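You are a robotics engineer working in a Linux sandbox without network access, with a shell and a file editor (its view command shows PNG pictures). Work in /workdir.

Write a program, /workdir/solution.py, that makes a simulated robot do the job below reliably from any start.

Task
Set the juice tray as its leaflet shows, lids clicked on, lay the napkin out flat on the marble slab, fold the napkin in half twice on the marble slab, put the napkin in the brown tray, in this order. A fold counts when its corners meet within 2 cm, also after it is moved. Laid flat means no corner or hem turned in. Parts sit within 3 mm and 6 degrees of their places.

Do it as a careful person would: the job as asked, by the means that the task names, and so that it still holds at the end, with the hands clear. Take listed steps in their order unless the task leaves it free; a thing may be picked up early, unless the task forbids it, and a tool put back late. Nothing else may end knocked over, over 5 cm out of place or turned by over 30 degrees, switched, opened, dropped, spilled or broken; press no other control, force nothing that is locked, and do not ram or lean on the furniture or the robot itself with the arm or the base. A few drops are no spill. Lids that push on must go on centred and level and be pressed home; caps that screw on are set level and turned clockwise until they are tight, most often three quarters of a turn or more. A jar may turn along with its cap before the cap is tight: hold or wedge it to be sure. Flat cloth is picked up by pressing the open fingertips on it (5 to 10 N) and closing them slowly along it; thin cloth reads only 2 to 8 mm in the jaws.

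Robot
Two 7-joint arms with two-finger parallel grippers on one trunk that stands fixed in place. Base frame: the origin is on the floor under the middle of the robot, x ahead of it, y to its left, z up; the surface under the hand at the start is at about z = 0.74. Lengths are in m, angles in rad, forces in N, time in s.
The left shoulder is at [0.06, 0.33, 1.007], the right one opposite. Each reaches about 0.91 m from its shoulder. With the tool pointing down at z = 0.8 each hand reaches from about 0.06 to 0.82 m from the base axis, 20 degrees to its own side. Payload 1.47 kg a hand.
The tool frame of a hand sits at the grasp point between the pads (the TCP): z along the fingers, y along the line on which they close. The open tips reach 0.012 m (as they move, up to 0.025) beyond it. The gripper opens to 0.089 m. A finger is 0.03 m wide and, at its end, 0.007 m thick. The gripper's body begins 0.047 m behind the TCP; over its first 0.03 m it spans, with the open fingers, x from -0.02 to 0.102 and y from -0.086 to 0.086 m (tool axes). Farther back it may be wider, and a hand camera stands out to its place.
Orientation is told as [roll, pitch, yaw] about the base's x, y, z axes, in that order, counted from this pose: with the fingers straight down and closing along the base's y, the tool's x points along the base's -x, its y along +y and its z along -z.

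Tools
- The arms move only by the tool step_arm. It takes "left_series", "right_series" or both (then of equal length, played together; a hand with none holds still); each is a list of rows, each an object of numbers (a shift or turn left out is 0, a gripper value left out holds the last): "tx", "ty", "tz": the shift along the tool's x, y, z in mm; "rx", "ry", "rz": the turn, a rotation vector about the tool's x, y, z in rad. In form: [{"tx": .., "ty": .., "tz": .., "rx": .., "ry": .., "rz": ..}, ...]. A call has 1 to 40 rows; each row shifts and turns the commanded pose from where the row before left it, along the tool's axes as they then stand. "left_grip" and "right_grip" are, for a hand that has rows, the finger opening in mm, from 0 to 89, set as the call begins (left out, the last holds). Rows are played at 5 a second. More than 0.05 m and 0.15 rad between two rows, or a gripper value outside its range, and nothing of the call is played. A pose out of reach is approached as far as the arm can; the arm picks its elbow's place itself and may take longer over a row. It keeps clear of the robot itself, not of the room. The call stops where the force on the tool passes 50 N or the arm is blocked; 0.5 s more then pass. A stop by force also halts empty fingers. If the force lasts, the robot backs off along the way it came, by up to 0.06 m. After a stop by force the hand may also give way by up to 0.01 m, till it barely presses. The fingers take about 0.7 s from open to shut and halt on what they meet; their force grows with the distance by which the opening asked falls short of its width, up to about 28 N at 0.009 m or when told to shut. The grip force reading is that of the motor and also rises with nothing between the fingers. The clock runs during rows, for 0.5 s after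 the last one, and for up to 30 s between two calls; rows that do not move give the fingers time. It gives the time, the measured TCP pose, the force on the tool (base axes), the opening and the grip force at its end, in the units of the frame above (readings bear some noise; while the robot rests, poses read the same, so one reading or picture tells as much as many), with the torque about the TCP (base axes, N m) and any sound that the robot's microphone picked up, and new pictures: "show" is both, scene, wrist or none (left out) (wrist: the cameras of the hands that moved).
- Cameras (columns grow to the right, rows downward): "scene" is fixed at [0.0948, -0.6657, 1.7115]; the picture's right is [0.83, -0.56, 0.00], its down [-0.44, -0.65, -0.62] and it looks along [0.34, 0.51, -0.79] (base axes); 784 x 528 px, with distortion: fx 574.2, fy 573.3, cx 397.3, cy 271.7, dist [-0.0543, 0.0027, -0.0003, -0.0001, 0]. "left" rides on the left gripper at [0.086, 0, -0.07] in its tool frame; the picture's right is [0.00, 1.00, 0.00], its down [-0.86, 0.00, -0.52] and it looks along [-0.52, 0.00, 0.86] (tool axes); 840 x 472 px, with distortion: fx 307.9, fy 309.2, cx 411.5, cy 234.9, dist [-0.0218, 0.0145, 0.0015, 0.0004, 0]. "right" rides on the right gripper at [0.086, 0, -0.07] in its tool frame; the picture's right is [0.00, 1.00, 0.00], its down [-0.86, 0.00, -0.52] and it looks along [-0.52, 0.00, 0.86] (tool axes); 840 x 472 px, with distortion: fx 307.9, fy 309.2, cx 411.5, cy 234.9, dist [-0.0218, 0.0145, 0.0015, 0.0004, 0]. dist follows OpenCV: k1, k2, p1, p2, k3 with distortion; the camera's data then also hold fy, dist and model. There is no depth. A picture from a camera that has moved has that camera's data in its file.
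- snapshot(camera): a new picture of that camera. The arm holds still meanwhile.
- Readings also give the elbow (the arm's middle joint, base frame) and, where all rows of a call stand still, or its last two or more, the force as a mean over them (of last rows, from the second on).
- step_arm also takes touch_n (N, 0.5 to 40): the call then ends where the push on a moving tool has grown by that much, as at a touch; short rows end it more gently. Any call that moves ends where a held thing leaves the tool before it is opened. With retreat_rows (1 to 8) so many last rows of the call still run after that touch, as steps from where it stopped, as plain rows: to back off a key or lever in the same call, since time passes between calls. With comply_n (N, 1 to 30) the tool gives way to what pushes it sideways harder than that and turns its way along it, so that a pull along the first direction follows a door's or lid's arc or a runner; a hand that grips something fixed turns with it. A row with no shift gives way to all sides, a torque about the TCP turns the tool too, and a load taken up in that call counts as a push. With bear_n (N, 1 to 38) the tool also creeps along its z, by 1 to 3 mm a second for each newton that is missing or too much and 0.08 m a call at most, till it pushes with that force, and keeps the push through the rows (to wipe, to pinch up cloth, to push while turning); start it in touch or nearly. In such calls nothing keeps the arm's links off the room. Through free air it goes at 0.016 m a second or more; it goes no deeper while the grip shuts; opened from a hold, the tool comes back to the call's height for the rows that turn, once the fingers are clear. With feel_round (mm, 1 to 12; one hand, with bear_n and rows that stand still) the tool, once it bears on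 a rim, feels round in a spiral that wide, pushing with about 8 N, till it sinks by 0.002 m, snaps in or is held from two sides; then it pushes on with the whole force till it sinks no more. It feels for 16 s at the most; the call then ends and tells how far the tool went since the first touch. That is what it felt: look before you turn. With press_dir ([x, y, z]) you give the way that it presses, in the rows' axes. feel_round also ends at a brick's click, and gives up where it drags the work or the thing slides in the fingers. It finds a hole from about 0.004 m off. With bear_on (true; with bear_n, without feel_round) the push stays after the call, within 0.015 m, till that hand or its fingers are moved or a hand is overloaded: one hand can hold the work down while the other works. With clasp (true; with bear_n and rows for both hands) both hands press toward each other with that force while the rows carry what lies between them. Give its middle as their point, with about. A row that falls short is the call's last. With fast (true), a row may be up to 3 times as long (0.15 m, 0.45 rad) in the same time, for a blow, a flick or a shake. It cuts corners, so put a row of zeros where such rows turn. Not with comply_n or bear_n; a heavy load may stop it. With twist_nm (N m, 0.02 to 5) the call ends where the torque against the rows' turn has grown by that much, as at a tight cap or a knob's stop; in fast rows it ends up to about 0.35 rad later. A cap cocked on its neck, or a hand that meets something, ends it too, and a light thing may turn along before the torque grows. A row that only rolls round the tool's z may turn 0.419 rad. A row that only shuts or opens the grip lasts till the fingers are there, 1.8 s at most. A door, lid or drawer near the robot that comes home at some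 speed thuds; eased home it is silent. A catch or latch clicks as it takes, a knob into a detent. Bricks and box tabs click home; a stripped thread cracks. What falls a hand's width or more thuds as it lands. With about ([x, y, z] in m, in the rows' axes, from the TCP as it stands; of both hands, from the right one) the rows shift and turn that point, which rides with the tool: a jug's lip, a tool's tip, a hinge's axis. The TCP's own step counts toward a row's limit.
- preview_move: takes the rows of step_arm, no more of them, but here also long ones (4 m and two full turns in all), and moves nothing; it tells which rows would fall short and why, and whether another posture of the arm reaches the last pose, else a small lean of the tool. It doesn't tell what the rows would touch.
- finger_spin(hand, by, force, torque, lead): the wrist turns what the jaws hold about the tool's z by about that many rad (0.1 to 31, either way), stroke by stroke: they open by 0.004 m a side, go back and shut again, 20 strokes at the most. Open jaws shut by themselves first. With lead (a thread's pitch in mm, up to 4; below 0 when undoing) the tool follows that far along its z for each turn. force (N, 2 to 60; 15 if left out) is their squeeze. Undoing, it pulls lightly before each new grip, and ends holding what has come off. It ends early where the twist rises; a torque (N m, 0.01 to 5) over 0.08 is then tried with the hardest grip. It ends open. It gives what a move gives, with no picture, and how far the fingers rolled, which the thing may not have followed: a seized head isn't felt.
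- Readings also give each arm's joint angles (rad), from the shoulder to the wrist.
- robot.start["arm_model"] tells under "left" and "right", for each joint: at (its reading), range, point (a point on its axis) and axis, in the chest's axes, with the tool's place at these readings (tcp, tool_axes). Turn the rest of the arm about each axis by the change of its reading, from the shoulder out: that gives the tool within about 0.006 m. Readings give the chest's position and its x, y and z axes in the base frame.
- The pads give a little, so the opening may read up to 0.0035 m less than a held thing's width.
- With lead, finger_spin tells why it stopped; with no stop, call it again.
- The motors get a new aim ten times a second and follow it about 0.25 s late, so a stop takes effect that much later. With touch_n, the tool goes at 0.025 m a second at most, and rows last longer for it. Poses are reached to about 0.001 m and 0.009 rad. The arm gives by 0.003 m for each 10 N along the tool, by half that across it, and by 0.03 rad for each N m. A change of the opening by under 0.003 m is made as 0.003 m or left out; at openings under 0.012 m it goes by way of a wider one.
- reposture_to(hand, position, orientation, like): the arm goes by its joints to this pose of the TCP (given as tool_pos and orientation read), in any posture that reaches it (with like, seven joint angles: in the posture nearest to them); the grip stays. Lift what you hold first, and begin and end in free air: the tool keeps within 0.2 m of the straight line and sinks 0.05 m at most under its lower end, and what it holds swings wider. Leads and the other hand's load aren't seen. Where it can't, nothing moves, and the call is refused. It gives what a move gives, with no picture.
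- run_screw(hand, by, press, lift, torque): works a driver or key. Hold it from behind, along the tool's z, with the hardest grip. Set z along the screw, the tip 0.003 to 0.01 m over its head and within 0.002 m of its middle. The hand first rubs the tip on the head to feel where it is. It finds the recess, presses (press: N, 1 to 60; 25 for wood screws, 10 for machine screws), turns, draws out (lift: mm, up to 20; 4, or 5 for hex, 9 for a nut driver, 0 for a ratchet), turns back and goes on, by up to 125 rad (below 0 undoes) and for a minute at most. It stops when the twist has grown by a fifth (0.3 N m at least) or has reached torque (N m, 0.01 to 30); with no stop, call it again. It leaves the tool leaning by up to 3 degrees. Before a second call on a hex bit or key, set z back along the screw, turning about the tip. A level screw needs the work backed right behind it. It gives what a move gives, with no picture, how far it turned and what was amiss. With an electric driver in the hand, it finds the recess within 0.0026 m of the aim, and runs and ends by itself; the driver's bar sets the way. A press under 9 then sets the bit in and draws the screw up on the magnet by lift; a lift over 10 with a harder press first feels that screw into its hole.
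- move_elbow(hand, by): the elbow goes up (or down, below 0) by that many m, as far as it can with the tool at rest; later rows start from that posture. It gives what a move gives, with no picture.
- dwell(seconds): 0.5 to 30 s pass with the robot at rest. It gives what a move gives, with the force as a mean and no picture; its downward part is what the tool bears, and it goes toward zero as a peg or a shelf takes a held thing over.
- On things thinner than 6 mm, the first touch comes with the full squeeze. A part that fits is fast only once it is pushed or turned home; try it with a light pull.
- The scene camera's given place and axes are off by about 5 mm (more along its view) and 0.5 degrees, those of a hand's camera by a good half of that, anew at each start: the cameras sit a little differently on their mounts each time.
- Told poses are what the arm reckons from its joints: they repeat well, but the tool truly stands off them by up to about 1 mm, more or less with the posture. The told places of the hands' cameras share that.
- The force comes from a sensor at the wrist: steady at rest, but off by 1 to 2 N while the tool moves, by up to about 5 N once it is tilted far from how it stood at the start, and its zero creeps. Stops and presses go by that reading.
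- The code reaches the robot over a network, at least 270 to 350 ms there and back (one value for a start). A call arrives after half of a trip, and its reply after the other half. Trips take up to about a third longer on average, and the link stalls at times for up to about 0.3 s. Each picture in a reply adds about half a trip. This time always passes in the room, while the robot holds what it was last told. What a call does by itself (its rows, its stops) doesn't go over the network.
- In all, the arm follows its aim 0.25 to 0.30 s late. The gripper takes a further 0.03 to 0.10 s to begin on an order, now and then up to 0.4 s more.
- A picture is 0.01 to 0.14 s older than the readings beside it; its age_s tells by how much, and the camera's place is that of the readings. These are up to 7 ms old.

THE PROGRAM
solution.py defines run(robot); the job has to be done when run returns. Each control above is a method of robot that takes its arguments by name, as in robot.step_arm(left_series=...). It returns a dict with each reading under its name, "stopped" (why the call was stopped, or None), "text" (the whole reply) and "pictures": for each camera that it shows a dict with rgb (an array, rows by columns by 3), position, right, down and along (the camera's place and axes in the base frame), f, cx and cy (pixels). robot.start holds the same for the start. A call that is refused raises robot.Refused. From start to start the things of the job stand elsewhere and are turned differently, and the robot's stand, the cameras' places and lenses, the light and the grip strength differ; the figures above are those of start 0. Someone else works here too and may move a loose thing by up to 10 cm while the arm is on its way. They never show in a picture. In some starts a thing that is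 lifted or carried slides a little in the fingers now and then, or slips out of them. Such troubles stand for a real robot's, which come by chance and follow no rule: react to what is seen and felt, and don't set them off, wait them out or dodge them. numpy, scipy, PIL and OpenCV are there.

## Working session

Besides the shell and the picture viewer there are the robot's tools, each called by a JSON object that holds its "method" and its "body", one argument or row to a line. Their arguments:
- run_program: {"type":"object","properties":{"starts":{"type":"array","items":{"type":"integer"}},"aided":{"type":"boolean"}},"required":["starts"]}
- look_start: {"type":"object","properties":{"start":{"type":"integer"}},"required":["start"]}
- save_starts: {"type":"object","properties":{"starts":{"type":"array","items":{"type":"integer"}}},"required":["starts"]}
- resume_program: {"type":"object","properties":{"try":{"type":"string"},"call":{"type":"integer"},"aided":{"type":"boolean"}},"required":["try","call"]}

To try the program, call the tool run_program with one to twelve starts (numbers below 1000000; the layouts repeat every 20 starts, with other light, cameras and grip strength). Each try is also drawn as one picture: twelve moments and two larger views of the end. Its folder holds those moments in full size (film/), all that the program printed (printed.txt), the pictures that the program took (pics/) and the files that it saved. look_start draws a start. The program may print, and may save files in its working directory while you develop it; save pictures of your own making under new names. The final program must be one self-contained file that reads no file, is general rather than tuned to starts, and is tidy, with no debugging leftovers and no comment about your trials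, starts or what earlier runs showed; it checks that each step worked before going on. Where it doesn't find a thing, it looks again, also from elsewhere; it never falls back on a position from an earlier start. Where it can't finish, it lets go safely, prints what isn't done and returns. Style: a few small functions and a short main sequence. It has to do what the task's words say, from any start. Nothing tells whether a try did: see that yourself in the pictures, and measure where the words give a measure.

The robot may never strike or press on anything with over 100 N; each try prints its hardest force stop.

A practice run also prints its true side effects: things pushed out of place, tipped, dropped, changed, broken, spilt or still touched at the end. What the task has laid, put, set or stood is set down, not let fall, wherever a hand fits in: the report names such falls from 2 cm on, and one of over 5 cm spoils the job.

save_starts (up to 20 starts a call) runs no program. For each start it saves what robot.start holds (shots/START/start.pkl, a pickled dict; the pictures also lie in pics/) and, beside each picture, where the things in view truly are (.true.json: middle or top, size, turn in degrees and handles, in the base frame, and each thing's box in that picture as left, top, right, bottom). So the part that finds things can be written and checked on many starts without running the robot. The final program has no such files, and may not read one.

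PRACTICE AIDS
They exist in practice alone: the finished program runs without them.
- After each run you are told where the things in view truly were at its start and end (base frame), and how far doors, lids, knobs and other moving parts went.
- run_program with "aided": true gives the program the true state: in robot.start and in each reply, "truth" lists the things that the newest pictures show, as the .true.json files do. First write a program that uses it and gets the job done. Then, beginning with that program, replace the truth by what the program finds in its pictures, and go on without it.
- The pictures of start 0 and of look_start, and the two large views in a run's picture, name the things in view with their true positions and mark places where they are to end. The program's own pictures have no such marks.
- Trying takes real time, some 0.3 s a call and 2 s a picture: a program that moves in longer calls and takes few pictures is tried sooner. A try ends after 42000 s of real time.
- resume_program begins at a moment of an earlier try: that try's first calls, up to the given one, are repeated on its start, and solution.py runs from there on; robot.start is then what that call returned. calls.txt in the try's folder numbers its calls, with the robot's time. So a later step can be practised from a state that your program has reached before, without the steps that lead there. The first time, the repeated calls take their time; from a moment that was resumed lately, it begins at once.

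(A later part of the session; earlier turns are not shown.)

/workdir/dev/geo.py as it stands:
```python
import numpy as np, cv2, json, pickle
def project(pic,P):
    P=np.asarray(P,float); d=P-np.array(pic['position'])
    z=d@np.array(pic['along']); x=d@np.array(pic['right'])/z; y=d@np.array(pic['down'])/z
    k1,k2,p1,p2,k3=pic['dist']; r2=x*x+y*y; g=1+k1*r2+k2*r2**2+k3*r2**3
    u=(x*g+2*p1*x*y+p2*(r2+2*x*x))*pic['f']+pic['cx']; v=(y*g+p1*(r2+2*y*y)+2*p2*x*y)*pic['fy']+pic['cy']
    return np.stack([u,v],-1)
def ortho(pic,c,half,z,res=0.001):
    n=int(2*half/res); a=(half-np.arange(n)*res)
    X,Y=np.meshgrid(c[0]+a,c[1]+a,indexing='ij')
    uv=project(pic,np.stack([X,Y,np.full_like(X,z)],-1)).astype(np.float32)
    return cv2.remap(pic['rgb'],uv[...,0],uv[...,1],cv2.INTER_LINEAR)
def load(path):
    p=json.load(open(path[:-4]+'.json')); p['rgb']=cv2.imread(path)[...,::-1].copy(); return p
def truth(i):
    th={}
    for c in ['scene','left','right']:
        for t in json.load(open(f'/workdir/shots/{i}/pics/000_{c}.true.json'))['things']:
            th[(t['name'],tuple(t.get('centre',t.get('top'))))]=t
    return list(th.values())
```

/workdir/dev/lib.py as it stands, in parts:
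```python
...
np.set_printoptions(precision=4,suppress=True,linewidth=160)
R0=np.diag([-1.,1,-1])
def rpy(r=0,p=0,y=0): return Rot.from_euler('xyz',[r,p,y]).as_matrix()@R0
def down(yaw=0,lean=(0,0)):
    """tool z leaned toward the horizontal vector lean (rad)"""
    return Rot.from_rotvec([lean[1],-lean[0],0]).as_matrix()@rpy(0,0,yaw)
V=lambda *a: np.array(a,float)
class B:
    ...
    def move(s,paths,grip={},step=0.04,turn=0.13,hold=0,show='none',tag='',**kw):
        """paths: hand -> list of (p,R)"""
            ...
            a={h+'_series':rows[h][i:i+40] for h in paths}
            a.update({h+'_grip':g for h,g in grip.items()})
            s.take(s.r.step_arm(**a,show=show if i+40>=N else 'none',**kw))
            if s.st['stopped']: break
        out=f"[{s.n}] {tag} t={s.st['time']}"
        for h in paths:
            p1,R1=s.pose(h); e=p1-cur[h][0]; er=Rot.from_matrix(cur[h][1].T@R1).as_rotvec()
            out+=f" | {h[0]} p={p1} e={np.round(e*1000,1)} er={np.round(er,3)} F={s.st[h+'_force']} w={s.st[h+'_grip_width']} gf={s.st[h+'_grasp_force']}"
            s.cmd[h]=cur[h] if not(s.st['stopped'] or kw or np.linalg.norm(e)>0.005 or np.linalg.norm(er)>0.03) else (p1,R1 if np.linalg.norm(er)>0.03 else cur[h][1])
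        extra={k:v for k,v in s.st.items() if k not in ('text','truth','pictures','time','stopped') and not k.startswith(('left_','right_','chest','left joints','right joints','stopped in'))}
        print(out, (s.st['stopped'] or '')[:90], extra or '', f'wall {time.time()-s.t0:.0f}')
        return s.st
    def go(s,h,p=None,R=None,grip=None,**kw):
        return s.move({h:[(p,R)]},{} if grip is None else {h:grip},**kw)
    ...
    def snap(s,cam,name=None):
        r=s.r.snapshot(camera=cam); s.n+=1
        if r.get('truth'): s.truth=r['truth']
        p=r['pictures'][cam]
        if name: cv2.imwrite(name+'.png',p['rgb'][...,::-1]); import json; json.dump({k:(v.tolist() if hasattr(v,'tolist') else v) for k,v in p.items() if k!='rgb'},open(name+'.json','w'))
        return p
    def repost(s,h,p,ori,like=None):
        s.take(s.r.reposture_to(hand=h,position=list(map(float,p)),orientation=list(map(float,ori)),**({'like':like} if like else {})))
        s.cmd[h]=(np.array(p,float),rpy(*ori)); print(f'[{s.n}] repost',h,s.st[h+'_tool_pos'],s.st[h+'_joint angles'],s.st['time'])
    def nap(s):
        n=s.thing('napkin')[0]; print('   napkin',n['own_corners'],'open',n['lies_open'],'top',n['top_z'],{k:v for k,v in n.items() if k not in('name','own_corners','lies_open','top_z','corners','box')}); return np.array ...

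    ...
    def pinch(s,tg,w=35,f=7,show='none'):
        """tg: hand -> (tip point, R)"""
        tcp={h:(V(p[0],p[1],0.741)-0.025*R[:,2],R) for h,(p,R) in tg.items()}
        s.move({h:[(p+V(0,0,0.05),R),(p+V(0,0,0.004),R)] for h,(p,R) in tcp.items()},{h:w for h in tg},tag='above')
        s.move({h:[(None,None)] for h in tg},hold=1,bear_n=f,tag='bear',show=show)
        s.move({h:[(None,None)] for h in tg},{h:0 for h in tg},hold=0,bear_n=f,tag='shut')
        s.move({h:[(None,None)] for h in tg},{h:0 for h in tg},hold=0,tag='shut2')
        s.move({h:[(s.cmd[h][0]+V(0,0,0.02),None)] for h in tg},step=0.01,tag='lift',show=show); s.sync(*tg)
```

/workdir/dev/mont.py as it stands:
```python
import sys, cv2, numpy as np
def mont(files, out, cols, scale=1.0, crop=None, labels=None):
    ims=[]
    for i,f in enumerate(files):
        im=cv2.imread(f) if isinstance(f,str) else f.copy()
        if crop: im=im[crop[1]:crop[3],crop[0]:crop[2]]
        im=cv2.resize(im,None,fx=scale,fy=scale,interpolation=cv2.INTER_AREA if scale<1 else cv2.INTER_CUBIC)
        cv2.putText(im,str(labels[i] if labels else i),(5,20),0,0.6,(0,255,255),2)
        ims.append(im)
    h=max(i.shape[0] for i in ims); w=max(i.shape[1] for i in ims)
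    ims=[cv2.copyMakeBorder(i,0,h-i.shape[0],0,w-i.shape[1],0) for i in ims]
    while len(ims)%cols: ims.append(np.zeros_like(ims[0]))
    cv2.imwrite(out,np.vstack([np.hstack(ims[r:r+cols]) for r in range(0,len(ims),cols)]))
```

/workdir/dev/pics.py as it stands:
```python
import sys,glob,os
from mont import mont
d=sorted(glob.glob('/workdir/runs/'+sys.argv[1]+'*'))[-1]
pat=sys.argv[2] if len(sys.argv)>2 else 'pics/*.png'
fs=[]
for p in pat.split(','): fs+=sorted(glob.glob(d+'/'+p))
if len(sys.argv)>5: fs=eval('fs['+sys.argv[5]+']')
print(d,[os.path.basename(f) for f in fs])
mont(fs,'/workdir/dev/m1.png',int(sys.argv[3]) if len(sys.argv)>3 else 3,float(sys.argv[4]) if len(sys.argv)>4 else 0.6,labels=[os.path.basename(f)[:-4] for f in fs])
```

```bash
cd /workdir; for d in $(ls -d runs/* | tail -2); do echo $d; cut -c1-330 $d/printed.txt; done
```

```text
runs/004_start2
[1] repost right [0.2998, -0.15, 0.9997] [0.572, -0.618, 0.061, 2.496, 0.033, 1.262, 2.182] 2.9
   napkin [[0.807, 0.376, 0.754], [0.805, 0.294, 0.744], [0.66, 0.182, 0.764], [0.615, 0.416, 0.741]] open 0.44 top 0.797 {'centre': [0.708, 0.332, 0.756]}
[2] above t=6.6 | l p=[0.6345 0.3986 0.7699] e=[ 0.9 -0.6 -0.1] er=[-0.002  0.002  0.003] F=[0.2, 0.0, 0.5] w=0.0343 gf=0.1   wall 13
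[3] bear t=7.9 | l p=[0.6346 0.3988 0.7658] e=[ 1.  -0.4 -4.2] er=[ 0.    -0.002  0.003] F=[-0.8, -0.4, 3.7] w=0.0343 gf=0.6   wall 18
[4] shut t=10.1 | l p=[0.6355 0.3991 0.766 ] e=[0.9 0.3 0.2] er=[ 0.006 -0.002  0.003] F=[-0.4, 0.3, 6.4] w=0.0019 gf=27.6   wall 31
[5] shut2 t=11.2 | l p=[0.6355 0.3991 0.766 ] e=[0. 0. 0.] er=[ 0.006 -0.002  0.003] F=[-0.4, 0.3, 6.5] w=0.0019 gf=27.8   wall 38
[6] lift t=12.5 | l p=[0.6338 0.3985 0.7811] e=[-1.7 -0.6 -4.9] er=[-0.002  0.002  0.002] F=[0.0, -0.1, -0.2] w=0.0019 gf=28.4   wall 47
[7]  t=16.2 | l p=[0.375  0.3355 0.8   ] e=[0.  0.5 0. ] er=[-0.002  0.002  0.003] F=[0.1, -0.2, -0.1] w=0.0019 gf=28.1   wall 71
   napkin [[0.524, 0.508, 0.741], [0.69, 0.328, 0.741], [0.497, 0.138, 0.741], [0.366, 0.335, 0.765]] open 0.86 top 0.79 {'centre': [0.506, 0.328, 0.747]}
yaw 3.0942596128232265
[8]  t=18.4 | l p=[0.3755 0.3353 0.8005] e=[0.5 0.3 0.5] er=[-0.002 -0.     0.001] F=[0.1, -0.3, 0.2] w=0.0019 gf=28.0   wall 86
[9]  t=21.7 | r p=[0.4981 0.1642 0.9208] e=[-0.1  1.2  0.8] er=[ 0.005 -0.002  0.   ] F=[0.0, 0.1, 0.4] w=0.0888 gf=0.2   wall 111
[10] above t=23.9 | r p=[0.498  0.1634 0.7691] e=[-0.2  0.4 -0.9] er=[ 0.    -0.003  0.001] F=[-0.2, 0.0, 0.0] w=0.0351 gf=0.1   wall 122
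[11] bear t=25.2 | r p=[0.4982 0.1633 0.7652] e=[ 0.   0.3 -4.8] er=[ 0.003 -0.002  0.001] F=[-0.4, -0.7, 2.9] w=0.0351 gf=0.1   wall 132
[12] shut t=27.1 | r p=[0.4986 0.1644 0.7653] e=[0.4 1.1 0.1] er=[0.01  0.002 0.001] F=[-0.7, -0.2, 7.0] w=0.0016 gf=28.3   wall 143
[13] shut2 t=28.3 | r p=[0.4986 0.1644 0.7653] e=[0. 0. 0.] er=[0.01  0.002 0.001] F=[-0.7, -0.2, 6.9] w=0.0016 gf=27.7   wall 151
[14] lift t=29.6 | r p=[0.4977 0.1624 0.7801] e=[-0.9 -2.  -5.2] er=[ 0.002 -0.005  0.   ] F=[-0.3, -0.1, -0.4] w=0.0016 gf=28.2   wall 160
   napkin [[0.517, 0.503, 0.741], [0.678, 0.289, 0.741], [0.474, 0.165, 0.756], [0.368, 0.341, 0.766]] open 0.84 top 0.79 {'centre': [0.495, 0.313, 0.748]}
[15]  t=33.1 | l p=[0.5174 0.3615 0.9732] e=[-47.6  -8.5 -56.8] er=[0.002 0.003 0.15 ] F=[-0.1, -0.2, -0.3] w=0.0019 gf=28.0 | r p=[0.542  0.1736 0.9513] e=[-23.   -6.4 -78.7] er=[0.002 0.005 0.   ] F=[-0.4, 0.0, -0.4] w=0.0016 gf=27.7  {'right hand out of reach, approached as far as the arm can': 'row 12 (row 12: the arm is str
   napkin [[0.557, 0.444, 0.743], [0.637, 0.187, 0.741], [0.518, 0.176, 0.927], [0.508, 0.363, 0.938]] open 0.39 top 0.963 {'centre': [0.539, 0.282, 0.834]}
runs/004_start7
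[1] repost right [0.3, -0.1502, 1.0] [0.56, -0.616, 0.066, 2.494, 0.042, 1.264, 2.175] 6.1
   napkin [[0.593, 0.254, 0.757], [0.625, 0.206, 0.741], [0.556, 0.066, 0.747], [0.391, 0.229, 0.741]] open 0.41 top 0.79 {'centre': [0.519, 0.201, 0.755]}
[2] above t=8.8 | l p=[0.4152 0.2232 0.7702] e=[-0.2 -0.5  0.2] er=[-0.002  0.003  0.001] F=[0.1, -0.2, -0.2] w=0.0349 gf=0.0   wall 16
[3] bear t=10.1 | l p=[0.4158 0.2227 0.7661] e=[ 0.4 -1.  -3.9] er=[0.002 0.002 0.003] F=[-0.4, -0.6, 3.3] w=0.0349 gf=0.4   wall 23
[4] shut t=16.0 | l p=[0.4174 0.2229 0.7665] e=[1.6 0.2 0.4] er=[ 0.004 -0.004  0.003] F=[0.4, -1.0, 5.8] w=0.0057 gf=3.0   wall 68
[5] shut2 t=17.0 | l p=[0.4174 0.2229 0.7665] e=[0. 0. 0.] er=[ 0.003 -0.004  0.005] F=[0.5, -1.0, 5.4] w=0.0057 gf=2.7   wall 76
[6] lift t=18.9 | l p=[0.4154 0.2237 0.7831] e=[-2.   0.8 -3.4] er=[ 0.003 -0.004  0.005] F=[0.8, -0.1, -0.1] w=0.0021 gf=24.7   wall 91
[7]  t=22.3 | l p=[0.2239 0.2346 0.8003] e=[-1.1 -0.4  0.3] er=[ 0.     0.002 -0.002] F=[0.3, 0.1, 0.2] w=0.0021 gf=25.1   wall 117
   napkin [[0.43, 0.351, 0.741], [0.542, 0.215, 0.743], [0.341, 0.035, 0.741], [0.21, 0.226, 0.776]] open 0.77 top 0.79 {'centre': [0.364, 0.217, 0.748]}
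yaw 3.0158853948233424
[8]  t=24.4 | l p=[0.2246 0.2346 0.8002] e=[-0.4 -0.4  0.2] er=[0.002 0.002 0.002] F=[0.1, 0.1, -0.2] w=0.0021 gf=24.7   wall 131
[9]  t=27.8 | r p=[0.3439 0.0599 0.9192] e=[-0.2  0.1 -0.8] er=[ 0.    -0.003  0.003] F=[-0.1, 0.0, -0.1] w=0.0888 gf=0.0   wall 157
[10] above t=29.8 | r p=[0.3441 0.0598 0.7692] e=[-0.  -0.  -0.8] er=[-0.003 -0.002  0.003] F=[-0.1, 0.1, -0.6] w=0.0349 gf=0.0   wall 174
[11] bear t=31.1 | r p=[0.3442 0.0607 0.7655] e=[ 0.1  0.9 -4.5] er=[0.004 0.004 0.002] F=[-0.7, -0.4, 3.7] w=0.0353 gf=0.1   wall 189
[12] shut t=33.0 | r p=[0.3448 0.0613 0.7659] e=[0.6 0.6 0.4] er=[-0.     0.004  0.002] F=[-1.0, -0.2, 7.0] w=0.0017 gf=25.1   wall 203
[13] shut2 t=34.1 | r p=[0.3448 0.0612 0.7659] e=[ 0.  -0.1  0. ] er=[-0.     0.004  0.002] F=[-1.1, -0.1, 7.1] w=0.0017 gf=25.1   wall 213
[14] lift t=35.4 | r p=[0.344  0.0599 0.7815] e=[-0.8 -1.4 -4.4] er=[-0.     0.004  0.002] F=[-0.2, 0.3, -0.1] w=0.0017 gf=24.7   wall 225
   napkin [[0.421, 0.347, 0.741], [0.526, 0.181, 0.743], [0.317, 0.064, 0.757], [0.209, 0.235, 0.776]] open 0.74 top 0.79 {'centre': [0.351, 0.204, 0.75]}
[15]  t=40.3 | l p=[0.4146 0.2699 1.031 ] e=[-0.4 -0.1  1. ] er=[0.002 0.002 0.003] F=[-0.2, -0.2, -0.4] w=0.0021 gf=24.5 | r p=[0.4138 0.0798 1.0296] e=[-1.2 -0.2 -0.4] er=[-0.     0.004  0.002] F=[-0.2, 0.0, -0.3] w=0.0017 gf=24.6   wall 270
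   napkin [[0.455, 0.309, 0.777], [0.411, 0.054, 0.763], [0.386, 0.084, 1.005], [0.401, 0.261, 1.007]] open 0.21 top 1.023 {'centre': [0.412, 0.176, 0.894]}
```

```bash
cd /workdir/dev; python3 pics.py 004_start7 'pics/*.png' 3 0.6 3:
```

```text
/workdir/runs/004_start7 ['009_left.png', '012_right.png', '015_right.png', '019_right.png', '020_left.png', '020_right.png', '020_scene.png']
```

View /workdir/dev/m1.png

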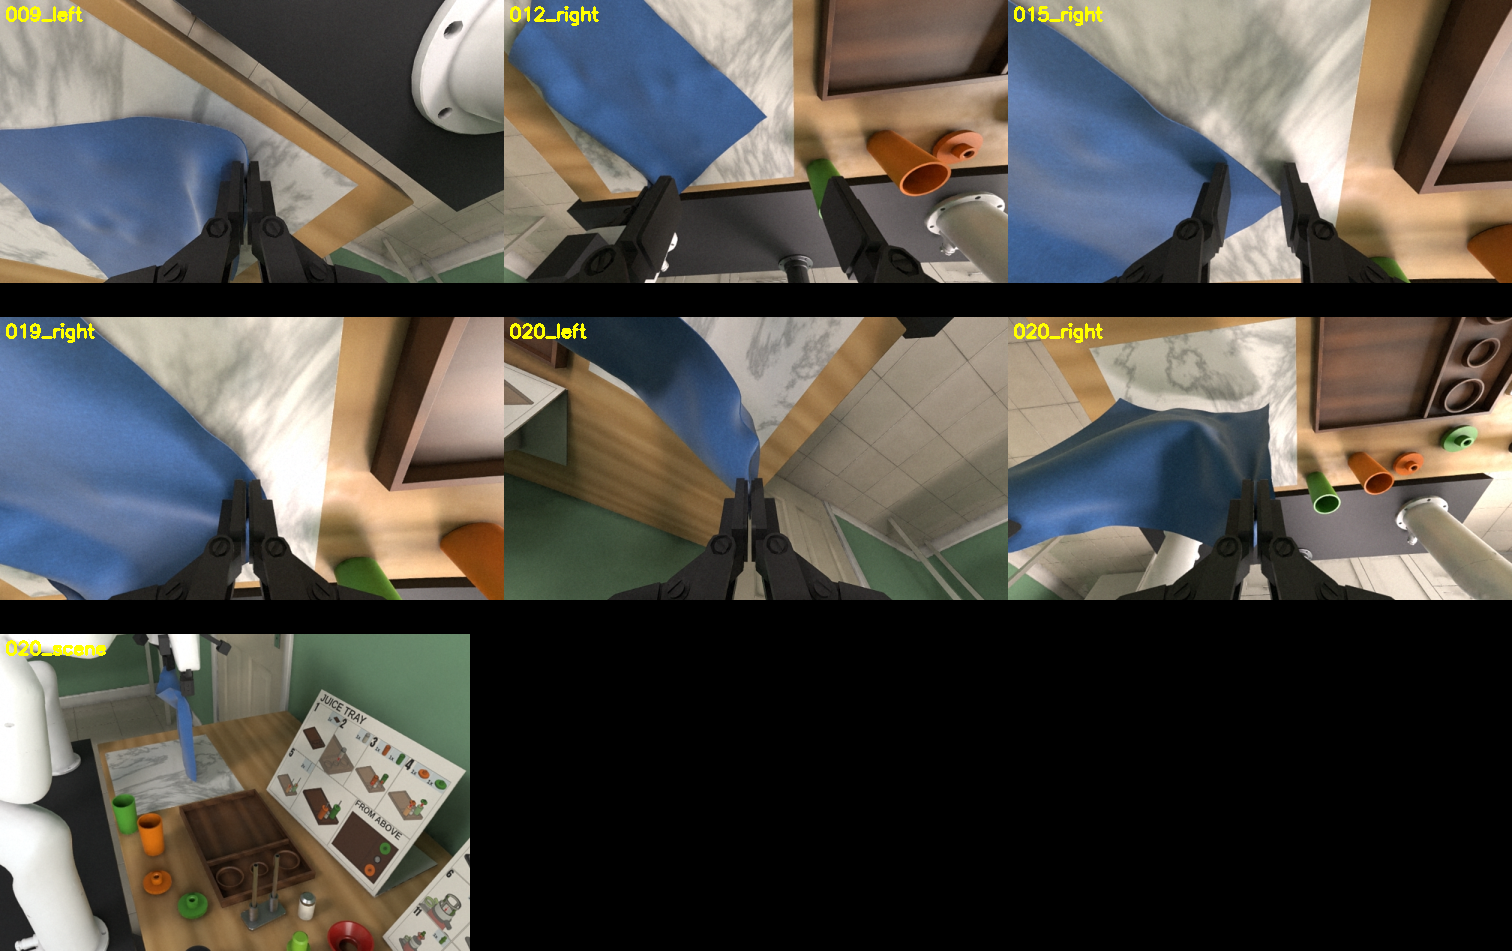

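```bash
cd /workdir; python3 - <<'E'
s=open('dev/lib.py').read()
s=s.replace("R0=np.diag","""import builtins
_log=open('log.txt','a',buffering=1)
def print(*a): builtins.print(*a,file=_log)
def flat(v): v=np.array([v[0],v[1],0.]); return v/np.linalg.norm(v)
R0=np.diag""",1)
s=s.replace("""f" | {h[0]} p={p1} e={np.round(e*1000,1)} er={np.round(er,3)} F={s.st[h+'_force']} w={s.st[h+'_grip_width']} gf={s.st[h+'_grasp_force']}\"""","""f" | {h[0]} {p1} e={np.round(e*1000,1)} F={s.st[h+'_force']} w={s.st[h+'_grip_width']} gf={s.st[h+'_grasp_force']}\"""")
s=s.replace("""        s.move({h:[(None,None)] for h in tg},{h:0 for h in tg},hold=0,tag='shut2')\n""","")
s=s.replace("np.linalg.norm(e)>0.005","np.linalg.norm(e)>0.002")
s+='''
def tcp(p,R): return (np.array(p,float)-0.025*R[:,2],R)
'''
open('dev/lib.py','w').write(s)
E
cat > solution.py <<'E'
import sys; sys.path.insert(0,'/workdir/dev')
from lib import *
def run(robot):
    b=B(robot)
    S=V(0.365,0.175,0.74)
    RL,RR=b.cmd['left'][1],b.cmd['right'][1]
    def both(pts,hw,**kw): b.move({'left':[tcp(S+V(x,hw,h),RL) for x,h in pts],'right':[tcp(S+V(x,-hw,h),RR) for x,h in pts]},**kw)
    both([(0.13,0.24),(0.07,0.16),(0.0,0.08),(-0.06,0.03),(-0.11,0.008)],0.1,step=0.025)
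    b.nap()
    b.move({h:[(None,None)] for h in ('left','right')},{'left':30,'right':30},hold=1,show='wrist')
    b.move({'left':[(b.cmd['left'][0]+V(0,0,0.06),None),(S+V(0.06,0,0.22),down(0,(-0.4,0)))],'right':[(b.cmd['right'][0]+V(0,0,0.06),None),(S+V(-0.1,-0.25,0.22),down(1.57))]},{'left':89},show='both')
    b.nap()
E
```

```text
(no output)
```

{"method": "resume_program", "body": {
  "try": "004_start7",
  "call": 15,
  "aided": true
}}

```text
start 7: the program ran to its end; ended at 52 s after 3 calls; force stops 0; side effects: none; picture: runs/005_start7/film.png
truly, at the start (base frame, m): white spice shaker middle [0.487, -0.423, 0.767], turned 169.0 degrees; green juice cup middle [0.209, -0.042, 0.782], turned 42.0 degrees; steel straw middle [0.387, -0.398, 0.82], turned -82.0 degrees; orange juice cup middle [0.252, -0.136, 0.782], turned -69.0 degrees; steel straw middle [0.431, -0.392, 0.82], turned -82.0 degrees; green cup lid middle [0.287, -0.329, 0.754], turned -74.0 degrees; orange cup lid middle [0.235, -0.245, 0.754], turned -88.0 degrees; napkin middle [0.519, 0.201, 0.755], its own corners [[0.593, 0.254, 0.757], [0.625, 0.206, 0.741], [0.556, 0.066, 0.747], [0.391, 0.229, 0.741]], 41% lying open; marble slab top [0.365, 0.175, 0.74], turned -90.0 degrees; brown tray top [0.445, -0.135, 0.746], turned -90.0 degrees; brown tray middle [0.445, -0.19, 0.751], turned -90.0 degrees; steel straw holder middle [0.409, -0.395, 0.762], turned -82.0 degrees; leaflet middle [0.707, -0.221, 0.873], turned -83.0 degrees; green pusher middle [0.42, -0.51, 0.781], turned -90.0 degrees; black pulp beaker middle [0.255, -0.472, 0.767], turned -90.0 degrees; green froth sieve middle [0.34, -0.505, 0.752], turned -90.0 degrees
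truly, at the end (base frame, m): white spice shaker middle [0.487, -0.423, 0.767], turned 169.0 degrees; green juice cup middle [0.209, -0.042, 0.782], turned 42.0 degrees; steel straw middle [0.387, -0.398, 0.82], turned -82.0 degrees; orange juice cup middle [0.252, -0.136, 0.782], turned -69.0 degrees; steel straw middle [0.431, -0.392, 0.82], turned -82.0 degrees; green cup lid middle [0.287, -0.329, 0.754], turned -74.0 degrees; orange cup lid middle [0.235, -0.245, 0.754], turned -88.0 degrees; napkin middle [0.346, 0.167, 0.743], its own corners [[0.498, 0.29, 0.741], [0.415, 0.052, 0.741], [0.197, 0.06, 0.741], [0.23, 0.292, 0.741]], 87% lying open; marble slab top [0.365, 0.175, 0.74], turned -90.0 degrees; brown tray top [0.445, -0.135, 0.746], turned -90.0 degrees; brown tray middle [0.445, -0.19, 0.751], turned -90.0 degrees; steel straw holder middle [0.409, -0.395, 0.762], turned -82.0 degrees; black pulp beaker middle [0.255, -0.472, 0.767], turned -90.0 degrees
```

```bash
cd /workdir; d=$(ls -d runs/* | tail -1); echo $d; cut -c1-250 $d/log.txt; cat $d/calls.txt | tail -4; cd dev; python3 pics.py $(basename $d) 'pics/*.png' 3 0.6
```

```text
runs/005_start7
[1]  t=45.7 | l [0.2548 0.2746 0.7727] e=[-0.2 -0.5 -0.3] F=[0.5, -0.3, -0.1] w=0.0021 gf=24.8 | r [0.2544 0.0746 0.773 ] e=[-0.5 -0.4  0. ] F=[0.0, 0.1, 0.1] w=0.0017 gf=25.0   wall 37
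   napkin [[0.497, 0.29, 0.741], [0.415, 0.052, 0.741], [0.227, 0.079, 0.748], [0.241, 0.266, 0.749]] open 0.82 top 0.763 {'centre': [0.346, 0.166, 0.744]}
[2]  t=47.4 | l [0.255  0.2747 0.7728] e=[-0.  -0.4 -0.2] F=[0.4, -0.4, -0.5] w=0.03 gf=0.1 | r [0.2545 0.0747 0.7731] e=[-0.4 -0.3  0.1] F=[-0.3, -0.1, 0.1] w=0.0296 gf=0.0   wall 50
[3]  t=51.4 | l [0.4249 0.1744 0.9589] e=[-0.1 -0.6 -1.1] F=[-0.1, -0.6, -0.2] w=0.0884 gf=0.0 | r [ 0.2652 -0.0751  0.9602] e=[ 0.2 -0.1  0.2] F=[-0.2, 0.2, 0.2] w=0.0296 gf=0.0   wall 63
   napkin [[0.498, 0.29, 0.741], [0.415, 0.052, 0.741], [0.197, 0.06, 0.741], [0.23, 0.292, 0.741]] open 0.87 top 0.76 {'centre': [0.346, 0.167, 0.743]}
15 40.3 s step_arm
16 45.7 s step_arm
17 47.4 s step_arm
18 51.4 s step_arm
/workdir/runs/005_start7 ['021_left.png', '021_right.png', '021_scene.png', '024_left.png', '024_right.png', '025_left.png', '025_right.png', '025_scene.png']
```

View /workdir/dev/m1.png

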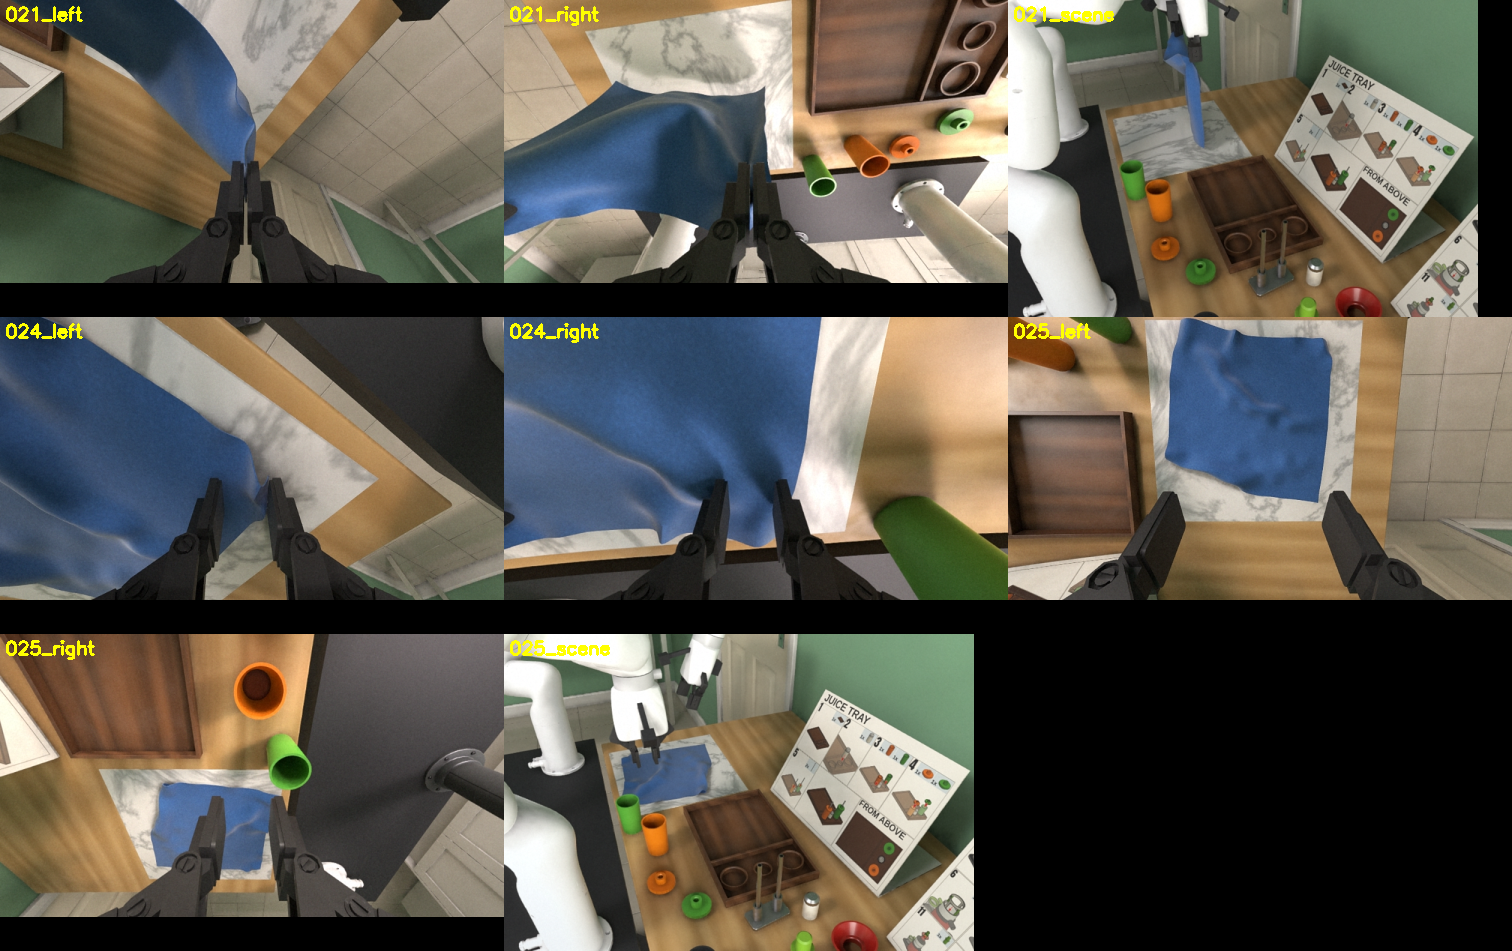

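```bash
cd /workdir/dev; cat > orth.py <<'E'
import sys,glob
from geo import *; from mont import mont
cx,cy=float(sys.argv[1]),float(sys.argv[2]); ims=[];labs=[]
for a in sys.argv[3:]:
    r,f=a.split(':')
    for p in sorted(glob.glob(f'/workdir/runs/{r}*/{f}.png')+glob.glob(f'/workdir/runs/{r}*/pics/{f}.png')):
        im=ortho(load(p),(cx,cy),0.2,0.742,0.0008)[...,::-1].copy(); ims.append(im); labs.append(p.split('/')[3]+' '+p.split('/')[-1][:-4])
mont(ims,'m1.png',min(3,len(ims)),labels=labs)
E
python3 orth.py 0.365 0.175 005:025_left
```

```text
(no output)
```

View /workdir/dev/m1.png

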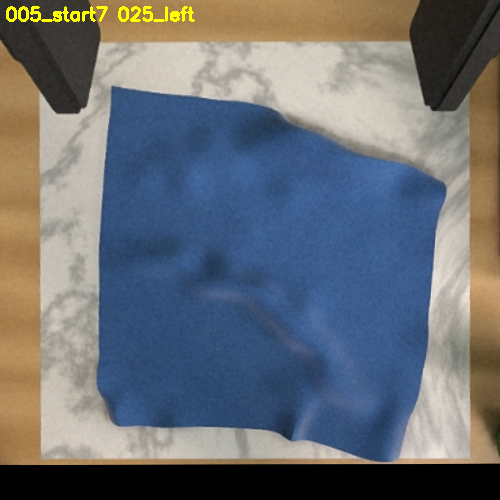

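```bash
cd /workdir; cat > solution.py <<'E'
import sys; sys.path.insert(0,'/workdir/dev')
from lib import *
def run(robot):
    b=B(robot)
    S=V(0.365,0.175,0.74)
    RL,RR=down(0.8),down(2.6)
    def both(pts,hw,**kw): b.move({'left':[tcp(S+V(x,hw,h),RL) for x,h in pts],'right':[tcp(S+V(x,-hw,h),RR) for x,h in pts]},**kw)
    both([(0.06,0.31),(0.2,0.31)],0.10,step=0.03)
    b.nap()
    for hw in (0.11,0.115,0.12,0.125):
        both([(0.2,0.31)],hw,hold=1); b.nap()
        if abs(b.st['left_force'][1]-b.st['right_force'][1])>3: break
    b.snap('scene')
    hw-=0.003
    both([(0.19,0.27),(0.14,0.235),(0.09,0.18),(0.0,0.08),(-0.06,0.03),(-0.115,0.004)],hw,step=0.025)
    b.nap()
    b.move({h:[(None,None)] for h in ('left','right')},{'left':40,'right':40},hold=1,show='wrist')
    b.move({'left':[(b.cmd['left'][0]+V(0,0,0.06),None),(S+V(0.06,0,0.25),down(0,(-0.4,0)))],'right':[(b.cmd['right'][0]+V(0,0,0.06),None),(S+V(-0.1,-0.25,0.22),down(1.57))]},{'left':89})
    b.snap('left','top')
    b.nap()
E
cat > dev/last.sh <<'E'
#!/bin/bash
cd /workdir; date; for d in $(ls -dtr runs/* | tail -${1:-1}); do echo $d; cut -c1-${2:-230} $d/log.txt; done
E
chmod +x dev/last.sh
```

```text
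(no output)
```

{"method": "resume_program", "body": {
  "try": "004_start7",
  "call": 15,
  "aided": true
}}

```text
start 7: the program ran to its end; ended at 61 s after 9 calls; force stops 0; side effects: none; picture: runs/006_start7/film.png
truly, at the start (base frame, m): white spice shaker middle [0.487, -0.423, 0.767], turned 169.0 degrees; green juice cup middle [0.209, -0.042, 0.782], turned 42.0 degrees; steel straw middle [0.387, -0.398, 0.82], turned -82.0 degrees; orange juice cup middle [0.252, -0.136, 0.782], turned -69.0 degrees; steel straw middle [0.431, -0.392, 0.82], turned -82.0 degrees; green cup lid middle [0.287, -0.329, 0.754], turned -74.0 degrees; orange cup lid middle [0.235, -0.245, 0.754], turned -88.0 degrees; napkin middle [0.519, 0.201, 0.755], its own corners [[0.593, 0.254, 0.757], [0.625, 0.206, 0.741], [0.556, 0.066, 0.747], [0.391, 0.229, 0.741]], 41% lying open; marble slab top [0.365, 0.175, 0.74], turned -90.0 degrees; brown tray top [0.445, -0.135, 0.746], turned -90.0 degrees; brown tray middle [0.445, -0.19, 0.751], turned -90.0 degrees; steel straw holder middle [0.409, -0.395, 0.762], turned -82.0 degrees; leaflet middle [0.707, -0.221, 0.873], turned -83.0 degrees; green pusher middle [0.42, -0.51, 0.781], turned -90.0 degrees; black pulp beaker middle [0.255, -0.472, 0.767], turned -90.0 degrees; green froth sieve middle [0.34, -0.505, 0.752], turned -90.0 degrees
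truly, at the end (base frame, m): white spice shaker middle [0.487, -0.423, 0.767], turned 169.0 degrees; green juice cup middle [0.209, -0.042, 0.782], turned 42.0 degrees; steel straw middle [0.387, -0.398, 0.82], turned -82.0 degrees; orange juice cup middle [0.252, -0.136, 0.782], turned -69.0 degrees; steel straw middle [0.431, -0.392, 0.82], turned -82.0 degrees; green cup lid middle [0.287, -0.329, 0.754], turned -74.0 degrees; orange cup lid middle [0.235, -0.245, 0.754], turned -88.0 degrees; napkin middle [0.343, 0.169, 0.742], its own corners [[0.495, 0.293, 0.741], [0.459, 0.023, 0.743], [0.202, 0.058, 0.741], [0.226, 0.298, 0.744]], 95% lying open; marble slab top [0.365, 0.175, 0.74], turned -90.0 degrees; brown tray top [0.445, -0.135, 0.746], turned -90.0 degrees; brown tray middle [0.445, -0.19, 0.751], turned -90.0 degrees; steel straw holder middle [0.409, -0.395, 0.762], turned -82.0 degrees; black pulp beaker middle [0.255, -0.472, 0.767], turned -90.0 degrees
```

```bash
cd /workdir/dev; ./last.sh; python3 orth.py 0.365 0.175 006:top
```

```text
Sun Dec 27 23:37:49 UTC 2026
runs/006_start7
[1]  t=45.3 | l [0.5652 0.2744 1.0749] e=[ 0.2 -0.6 -0.1] F=[0.1, 0.2, -0.1] w=0.0021 gf=25.4 | r [0.564  0.0728 1.0752] e=[-1.  -2.2  0.2] F=[-0.3, -0.1, 0.4] w=0.0017 gf=24.7   wall 32
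   napkin [[0.607, 0.313, 0.821], [0.521, 0.064, 0.811], [0.54, 0.088, 1.051], [0.554, 0.263, 1.051]] open 0.21 top 1.069 {'centre': [0.566, 0.18, 0.94]}
[2]  t=46.5 | l [0.5648 0.2853 1.0746] e=[-0.2  0.3 -0.4] F=[0.2, 0.0, -0.2] w=0.0021 gf=24.6 | r [0.5661 0.067  1.0746] e=[ 1.1  2.  -0.4] F=[-0.2, 0.0, 0.0] w=0.0017 gf=24.7   wall 41
   napkin [[0.589, 0.321, 0.819], [0.534, 0.06, 0.809], [0.542, 0.082, 1.05], [0.553, 0.274, 1.051]] open 0.2 top 1.069 {'centre': [0.563, 0.183, 0.942]}
[3]  t=47.8 | l [0.5648 0.2898 1.0746] e=[-0.2 -0.2 -0.4] F=[0.2, -0.4, 0.2] w=0.0021 gf=24.6 | r [0.5651 0.0599 1.075 ] e=[ 0.1 -0.1  0. ] F=[-0.1, -0.1, 0.0] w=0.0017 gf=24.8   wall 50
   napkin [[0.607, 0.313, 0.819], [0.544, 0.055, 0.808], [0.541, 0.075, 1.05], [0.553, 0.278, 1.051]] open 0.18 top 1.067 {'centre': [0.562, 0.181, 0.944]}
[4]  t=49.2 | l [0.5646 0.2946 1.0746] e=[-0.4 -0.4 -0.4] F=[-0.1, -1.9, 0.1] w=0.0021 gf=24.7 | r [0.5651 0.0555 1.0744] e=[ 0.1  0.5 -0.6] F=[-0.2, 1.4, -0.2] w=0.0017 gf=25.0   wall 59
   napkin [[0.601, 0.314, 0.818], [0.546, 0.056, 0.808], [0.541, 0.071, 1.05], [0.553, 0.283, 1.051]] open 0.15 top 1.066 {'centre': [0.561, 0.181, 0.946]}
[6]  t=55.1 | l [0.2525 0.2911 0.7701] e=[ 2.5 -0.9  1.1] F=[-0.1, -0.1, 0.0] w=0.0021 gf=24.2 | r [0.2495 0.0576 0.7691] e=[-0.5 -0.4  0.1] F=[-0.1, -0.1, 0.0] w=0.0017 gf=24.5  {'left hand out of reach, approached as far as the 
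   napkin [[0.495, 0.292, 0.741], [0.458, 0.023, 0.741], [0.225, 0.073, 0.744], [0.241, 0.28, 0.746]] open 0.92 top 0.76 {'centre': [0.343, 0.169, 0.742]}
[7]  t=56.8 | l [0.2526 0.2912 0.7701] e=[0.1 0.1 0. ] F=[0.2, -0.1, -0.4] w=0.0399 gf=0.0 | r [0.2492 0.0579 0.7693] e=[-0.8 -0.1  0.3] F=[-0.1, 0.0, 0.0] w=0.0397 gf=0.2   wall 116
[8]  t=60.2 | l [0.4251 0.1752 0.9898] e=[ 0.1  0.2 -0.2] F=[0.2, -0.1, -0.5] w=0.0888 gf=0.1 | r [ 0.2646 -0.0749  0.9606] e=[-0.4  0.1  0.6] F=[-0.2, 0.0, -0.1] w=0.0397 gf=0.0   wall 125
   napkin [[0.495, 0.293, 0.741], [0.459, 0.023, 0.743], [0.202, 0.058, 0.741], [0.226, 0.298, 0.744]] open 0.95 top 0.757 {'centre': [0.343, 0.169, 0.742]}
```

View /workdir/dev/m1.png

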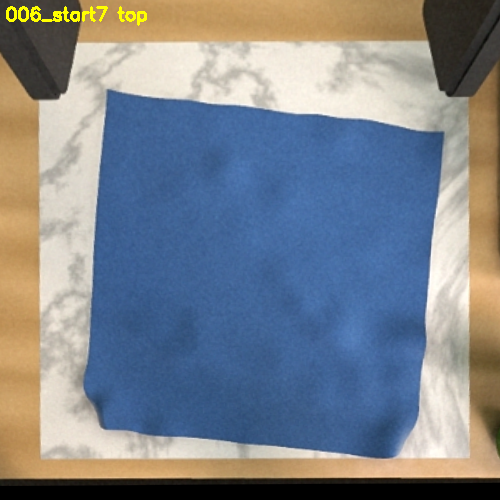

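```bash
cd /workdir; cat > solution.py <<'E'
import sys; sys.path.insert(0,'/workdir/dev')
from lib import *
def run(robot):
    b=B(robot)
    S=V(0.365,0.175,0.74)
    b.repost('left',[0.45,0.32,0.92],[0,0,-1.57],like=[0,0,0,1.9,0,1.4,1.6])
    oc=b.nap(); oc[:,2]=0.741
    FL,FR=oc[0],oc[1]
    u=flat(FR-FL); n=V(u[1],-u[0],0)   # n toward robot
    ang=np.arctan2(-n[1],-n[0]); L=0.273
    RL,RR=down(ang-1.57),down(ang+1.57)
    a,s=0.014,0.022
    PL,PR=FL+n*a+u*s,FR+n*a-u*s
    b.go('right',V(PR[0],PR[1],0.9),RR)
    b.pinch({'left':(PL,RL),'right':(PR,RR)},w=30,show='wrist')
    b.nap()
    def both(pts,**kw): b.move({'left':[tcp(PL+n*x+V(0,0,h),RL) for x,h in pts],'right':[tcp(PR+n*x+V(0,0,h),RR) for x,h in pts]},**kw)
    D=L-2*a
    both([(0.03,0.05),(0.08,0.085),(D/2,0.095)],step=0.02,show='both'); b.nap()
    both([(D-0.07,0.08),(D-0.02,0.045),(D,0.015)],step=0.02,show='wrist'); b.nap()
    b.move({h:[(None,None)] for h in ('left','right')},{'left':40,'right':40},hold=1,show='wrist'); b.nap()
    b.move({'left':[(b.cmd['left'][0]+V(0,0,0.06),None),(S+V(0.0,-0.06,0.22),down(-1.57,(0,0.4)))],'right':[(b.cmd['right'][0]+V(0,0,0.06),None),(S+V(-0.1,-0.35,0.22),down(1.57))]},{'left':89})
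    b.snap('left','top')
    b.nap()
E
cat runs/006_start7/calls.txt | tail -2
```

```text
23 60.2 s step_arm
24 60.6 s snapshot
```

{"method": "resume_program", "body": {
  "try": "006_start7",
  "call": 24,
  "aided": true
}}

```text
start 7: the program ran to its end; ended at 93 s after 11 calls; force stops 0; side effects: blue napkin is still touched; picture: runs/007_start7/film.png
truly, at the start (base frame, m): white spice shaker middle [0.487, -0.423, 0.767], turned 169.0 degrees; green juice cup middle [0.209, -0.042, 0.782], turned 42.0 degrees; steel straw middle [0.387, -0.398, 0.82], turned -82.0 degrees; orange juice cup middle [0.252, -0.136, 0.782], turned -69.0 degrees; steel straw middle [0.431, -0.392, 0.82], turned -82.0 degrees; green cup lid middle [0.287, -0.329, 0.754], turned -74.0 degrees; orange cup lid middle [0.235, -0.245, 0.754], turned -88.0 degrees; napkin middle [0.519, 0.201, 0.755], its own corners [[0.593, 0.254, 0.757], [0.625, 0.206, 0.741], [0.556, 0.066, 0.747], [0.391, 0.229, 0.741]], 41% lying open; marble slab top [0.365, 0.175, 0.74], turned -90.0 degrees; brown tray top [0.445, -0.135, 0.746], turned -90.0 degrees; brown tray middle [0.445, -0.19, 0.751], turned -90.0 degrees; steel straw holder middle [0.409, -0.395, 0.762], turned -82.0 degrees; leaflet middle [0.707, -0.221, 0.873], turned -83.0 degrees; green pusher middle [0.42, -0.51, 0.781], turned -90.0 degrees; black pulp beaker middle [0.255, -0.472, 0.767], turned -90.0 degrees; green froth sieve middle [0.34, -0.505, 0.752], turned -90.0 degrees
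truly, at the end (base frame, m): white spice shaker middle [0.487, -0.423, 0.767], turned 169.0 degrees; green juice cup middle [0.209, -0.042, 0.782], turned 42.0 degrees; steel straw middle [0.387, -0.398, 0.82], turned -82.0 degrees; orange juice cup middle [0.252, -0.136, 0.782], turned -69.0 degrees; steel straw middle [0.431, -0.392, 0.82], turned -82.0 degrees; green cup lid middle [0.287, -0.329, 0.754], turned -74.0 degrees; orange cup lid middle [0.235, -0.245, 0.754], turned -88.0 degrees; napkin middle [0.285, 0.149, 0.744], its own corners [[0.421, 0.212, 0.747], [0.209, 0.049, 0.747], [0.171, 0.072, 0.727], [0.256, 0.298, 0.741]], 58% lying open; marble slab top [0.365, 0.175, 0.74], turned -90.0 degrees; brown tray top [0.445, -0.135, 0.746], turned -90.0 degrees; brown tray middle [0.445, -0.19, 0.751], turned -90.0 degrees; steel straw holder middle [0.409, -0.395, 0.762], turned -82.0 degrees; black pulp beaker middle [0.255, -0.472, 0.767], turned -90.0 degrees; green froth sieve middle [0.34, -0.505, 0.752], turned -90.0 degrees; green pusher middle [0.42, -0.51, 0.781], turned -90.0 degrees
```

```bash
cd /workdir/dev; ./last.sh;  python3 pics.py 007 'pics/*.png' 4 0.55
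```

```text
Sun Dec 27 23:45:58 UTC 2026
runs/007_start7
[1] repost left [0.4498, 0.3198, 0.9197] [-0.093, -0.209, 0.115, 2.405, 0.028, 0.942, 1.58] 66.6
   napkin [[0.496, 0.292, 0.741], [0.458, 0.023, 0.742], [0.203, 0.057, 0.741], [0.227, 0.298, 0.744]] open 0.95 top 0.757 {'centre': [0.343, 0.17, 0.742]}
[2]  t=68.9 | r [0.4466 0.0474 0.8997] e=[-0.6  0.7 -0.3] F=[-0.5, 0.0, 0.1] w=0.0397 gf=0.0   wall 12
[3] above t=70.9 | l [0.4787 0.2717 0.7692] e=[-0.4 -0.5 -0.8] F=[0.0, -0.4, -0.3] w=0.03 gf=0.1 | r [0.4464 0.0467 0.7698] e=[-0.8 -0.  -0.2] F=[-0.2, 0.2, 0.1] w=0.0296 gf=0.1   wall 16
[4] bear t=72.2 | l [0.4793 0.2719 0.7667] e=[ 0.2 -0.3 -3.3] F=[-0.7, -0.4, 4.5] w=0.0304 gf=0.8 | r [0.4472 0.0475 0.7665] e=[-0.   0.8 -3.5] F=[-1.2, -0.5, 5.8] w=0.03 gf=0.7   wall 22
[5] shut t=78.4 | l [0.4802 0.2723 0.766 ] e=[ 0.9  0.4 -0.7] F=[-1.6, 0.3, 7.9] w=0.0 gf=18.1 | r [0.4483 0.0481 0.7666] e=[1.1 0.6 0.1] F=[-0.8, 0.0, 8.6] w=0.0021 gf=2.6   wall 64
[6] lift t=79.7 | l [0.4784 0.2718 0.7829] e=[-1.8 -0.5 -3.1] F=[0.2, -0.2, 0.0] w=0.0 gf=18.8 | r [0.4463 0.0471 0.7823] e=[-2.  -1.  -4.3] F=[-0.2, 0.0, -0.1] w=0.0021 gf=2.6   wall 77
   napkin [[0.506, 0.284, 0.741], [0.443, 0.028, 0.762], [0.208, 0.05, 0.741], [0.235, 0.301, 0.741]] open 0.96 top 0.764 {'centre': [0.351, 0.164, 0.742]}
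[7]  t=82.9 | l [0.3586 0.2896 0.86  ] e=[ 0.8  0.3 -1. ] F=[0.4, -0.3, 0.0] w=0.0 gf=19.2 | r [0.3263 0.0639 0.8606] e=[ 0.4  0.  -0.4] F=[0.0, -0.2, -0.1] w=0.0021 gf=2.2   wall 111
   napkin [[0.508, 0.217, 0.754], [0.323, 0.045, 0.84], [0.167, 0.064, 0.73], [0.252, 0.301, 0.741]] open 0.8 top 0.843 {'centre': [0.323, 0.146, 0.752]}
[8]  t=87.5 | l [0.242  0.3059 0.7876] e=[ 5.5 -0.5  6.6] F=[-0.2, 0.2, 0.5] w=0.0 gf=19.4 | r [0.2055 0.0812 0.7807] e=[ 0.9  0.2 -0.3] F=[-0.1, 0.0, 0.2] w=0.0021 gf=2.8  {'left hand out of reach, approached as far as the arm ca
   napkin [[0.42, 0.213, 0.747], [0.202, 0.062, 0.76], [0.172, 0.071, 0.728], [0.256, 0.298, 0.741]] open 0.57 top 0.763 {'centre': [0.284, 0.149, 0.745]}
[9]  t=89.5 | l [0.2422 0.3059 0.7878] e=[0.2 0.  0.2] F=[0.0, 0.2, 0.0] w=0.0399 gf=0.1 | r [0.2055 0.081  0.781 ] e=[ 0.9 -0.   0. ] F=[-0.2, -0.1, 0.2] w=0.0399 gf=0.0   wall 160
   napkin [[0.421, 0.212, 0.747], [0.209, 0.049, 0.747], [0.171, 0.071, 0.728], [0.256, 0.298, 0.741]] open 0.58 top 0.76 {'centre': [0.285, 0.149, 0.744]}
[10]  t=92.8 | l [0.3648 0.1143 0.9603] e=[-0.2 -0.7  0.3] F=[0.0, 0.0, -0.1] w=0.0888 gf=0.0 | r [ 0.2653 -0.1752  0.9594] e=[ 0.3 -0.2 -0.6] F=[-0.2, 0.0, 0.0] w=0.0399 gf=0.1   wall 177
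   napkin [[0.421, 0.212, 0.747], [0.209, 0.049, 0.747], [0.171, 0.072, 0.727], [0.256, 0.298, 0.741]] open 0.58 top 0.76 {'centre': [0.285, 0.149, 0.744]}
/workdir/runs/007_start7 ['034_left.png', '040_left.png', '040_right.png', '044_left.png', '044_right.png', '045_left.png', '045_right.png', '045_scene.png', '046_left.png', '046_right.png', '047_left.png', '047_right.png', '050_left.png']
```

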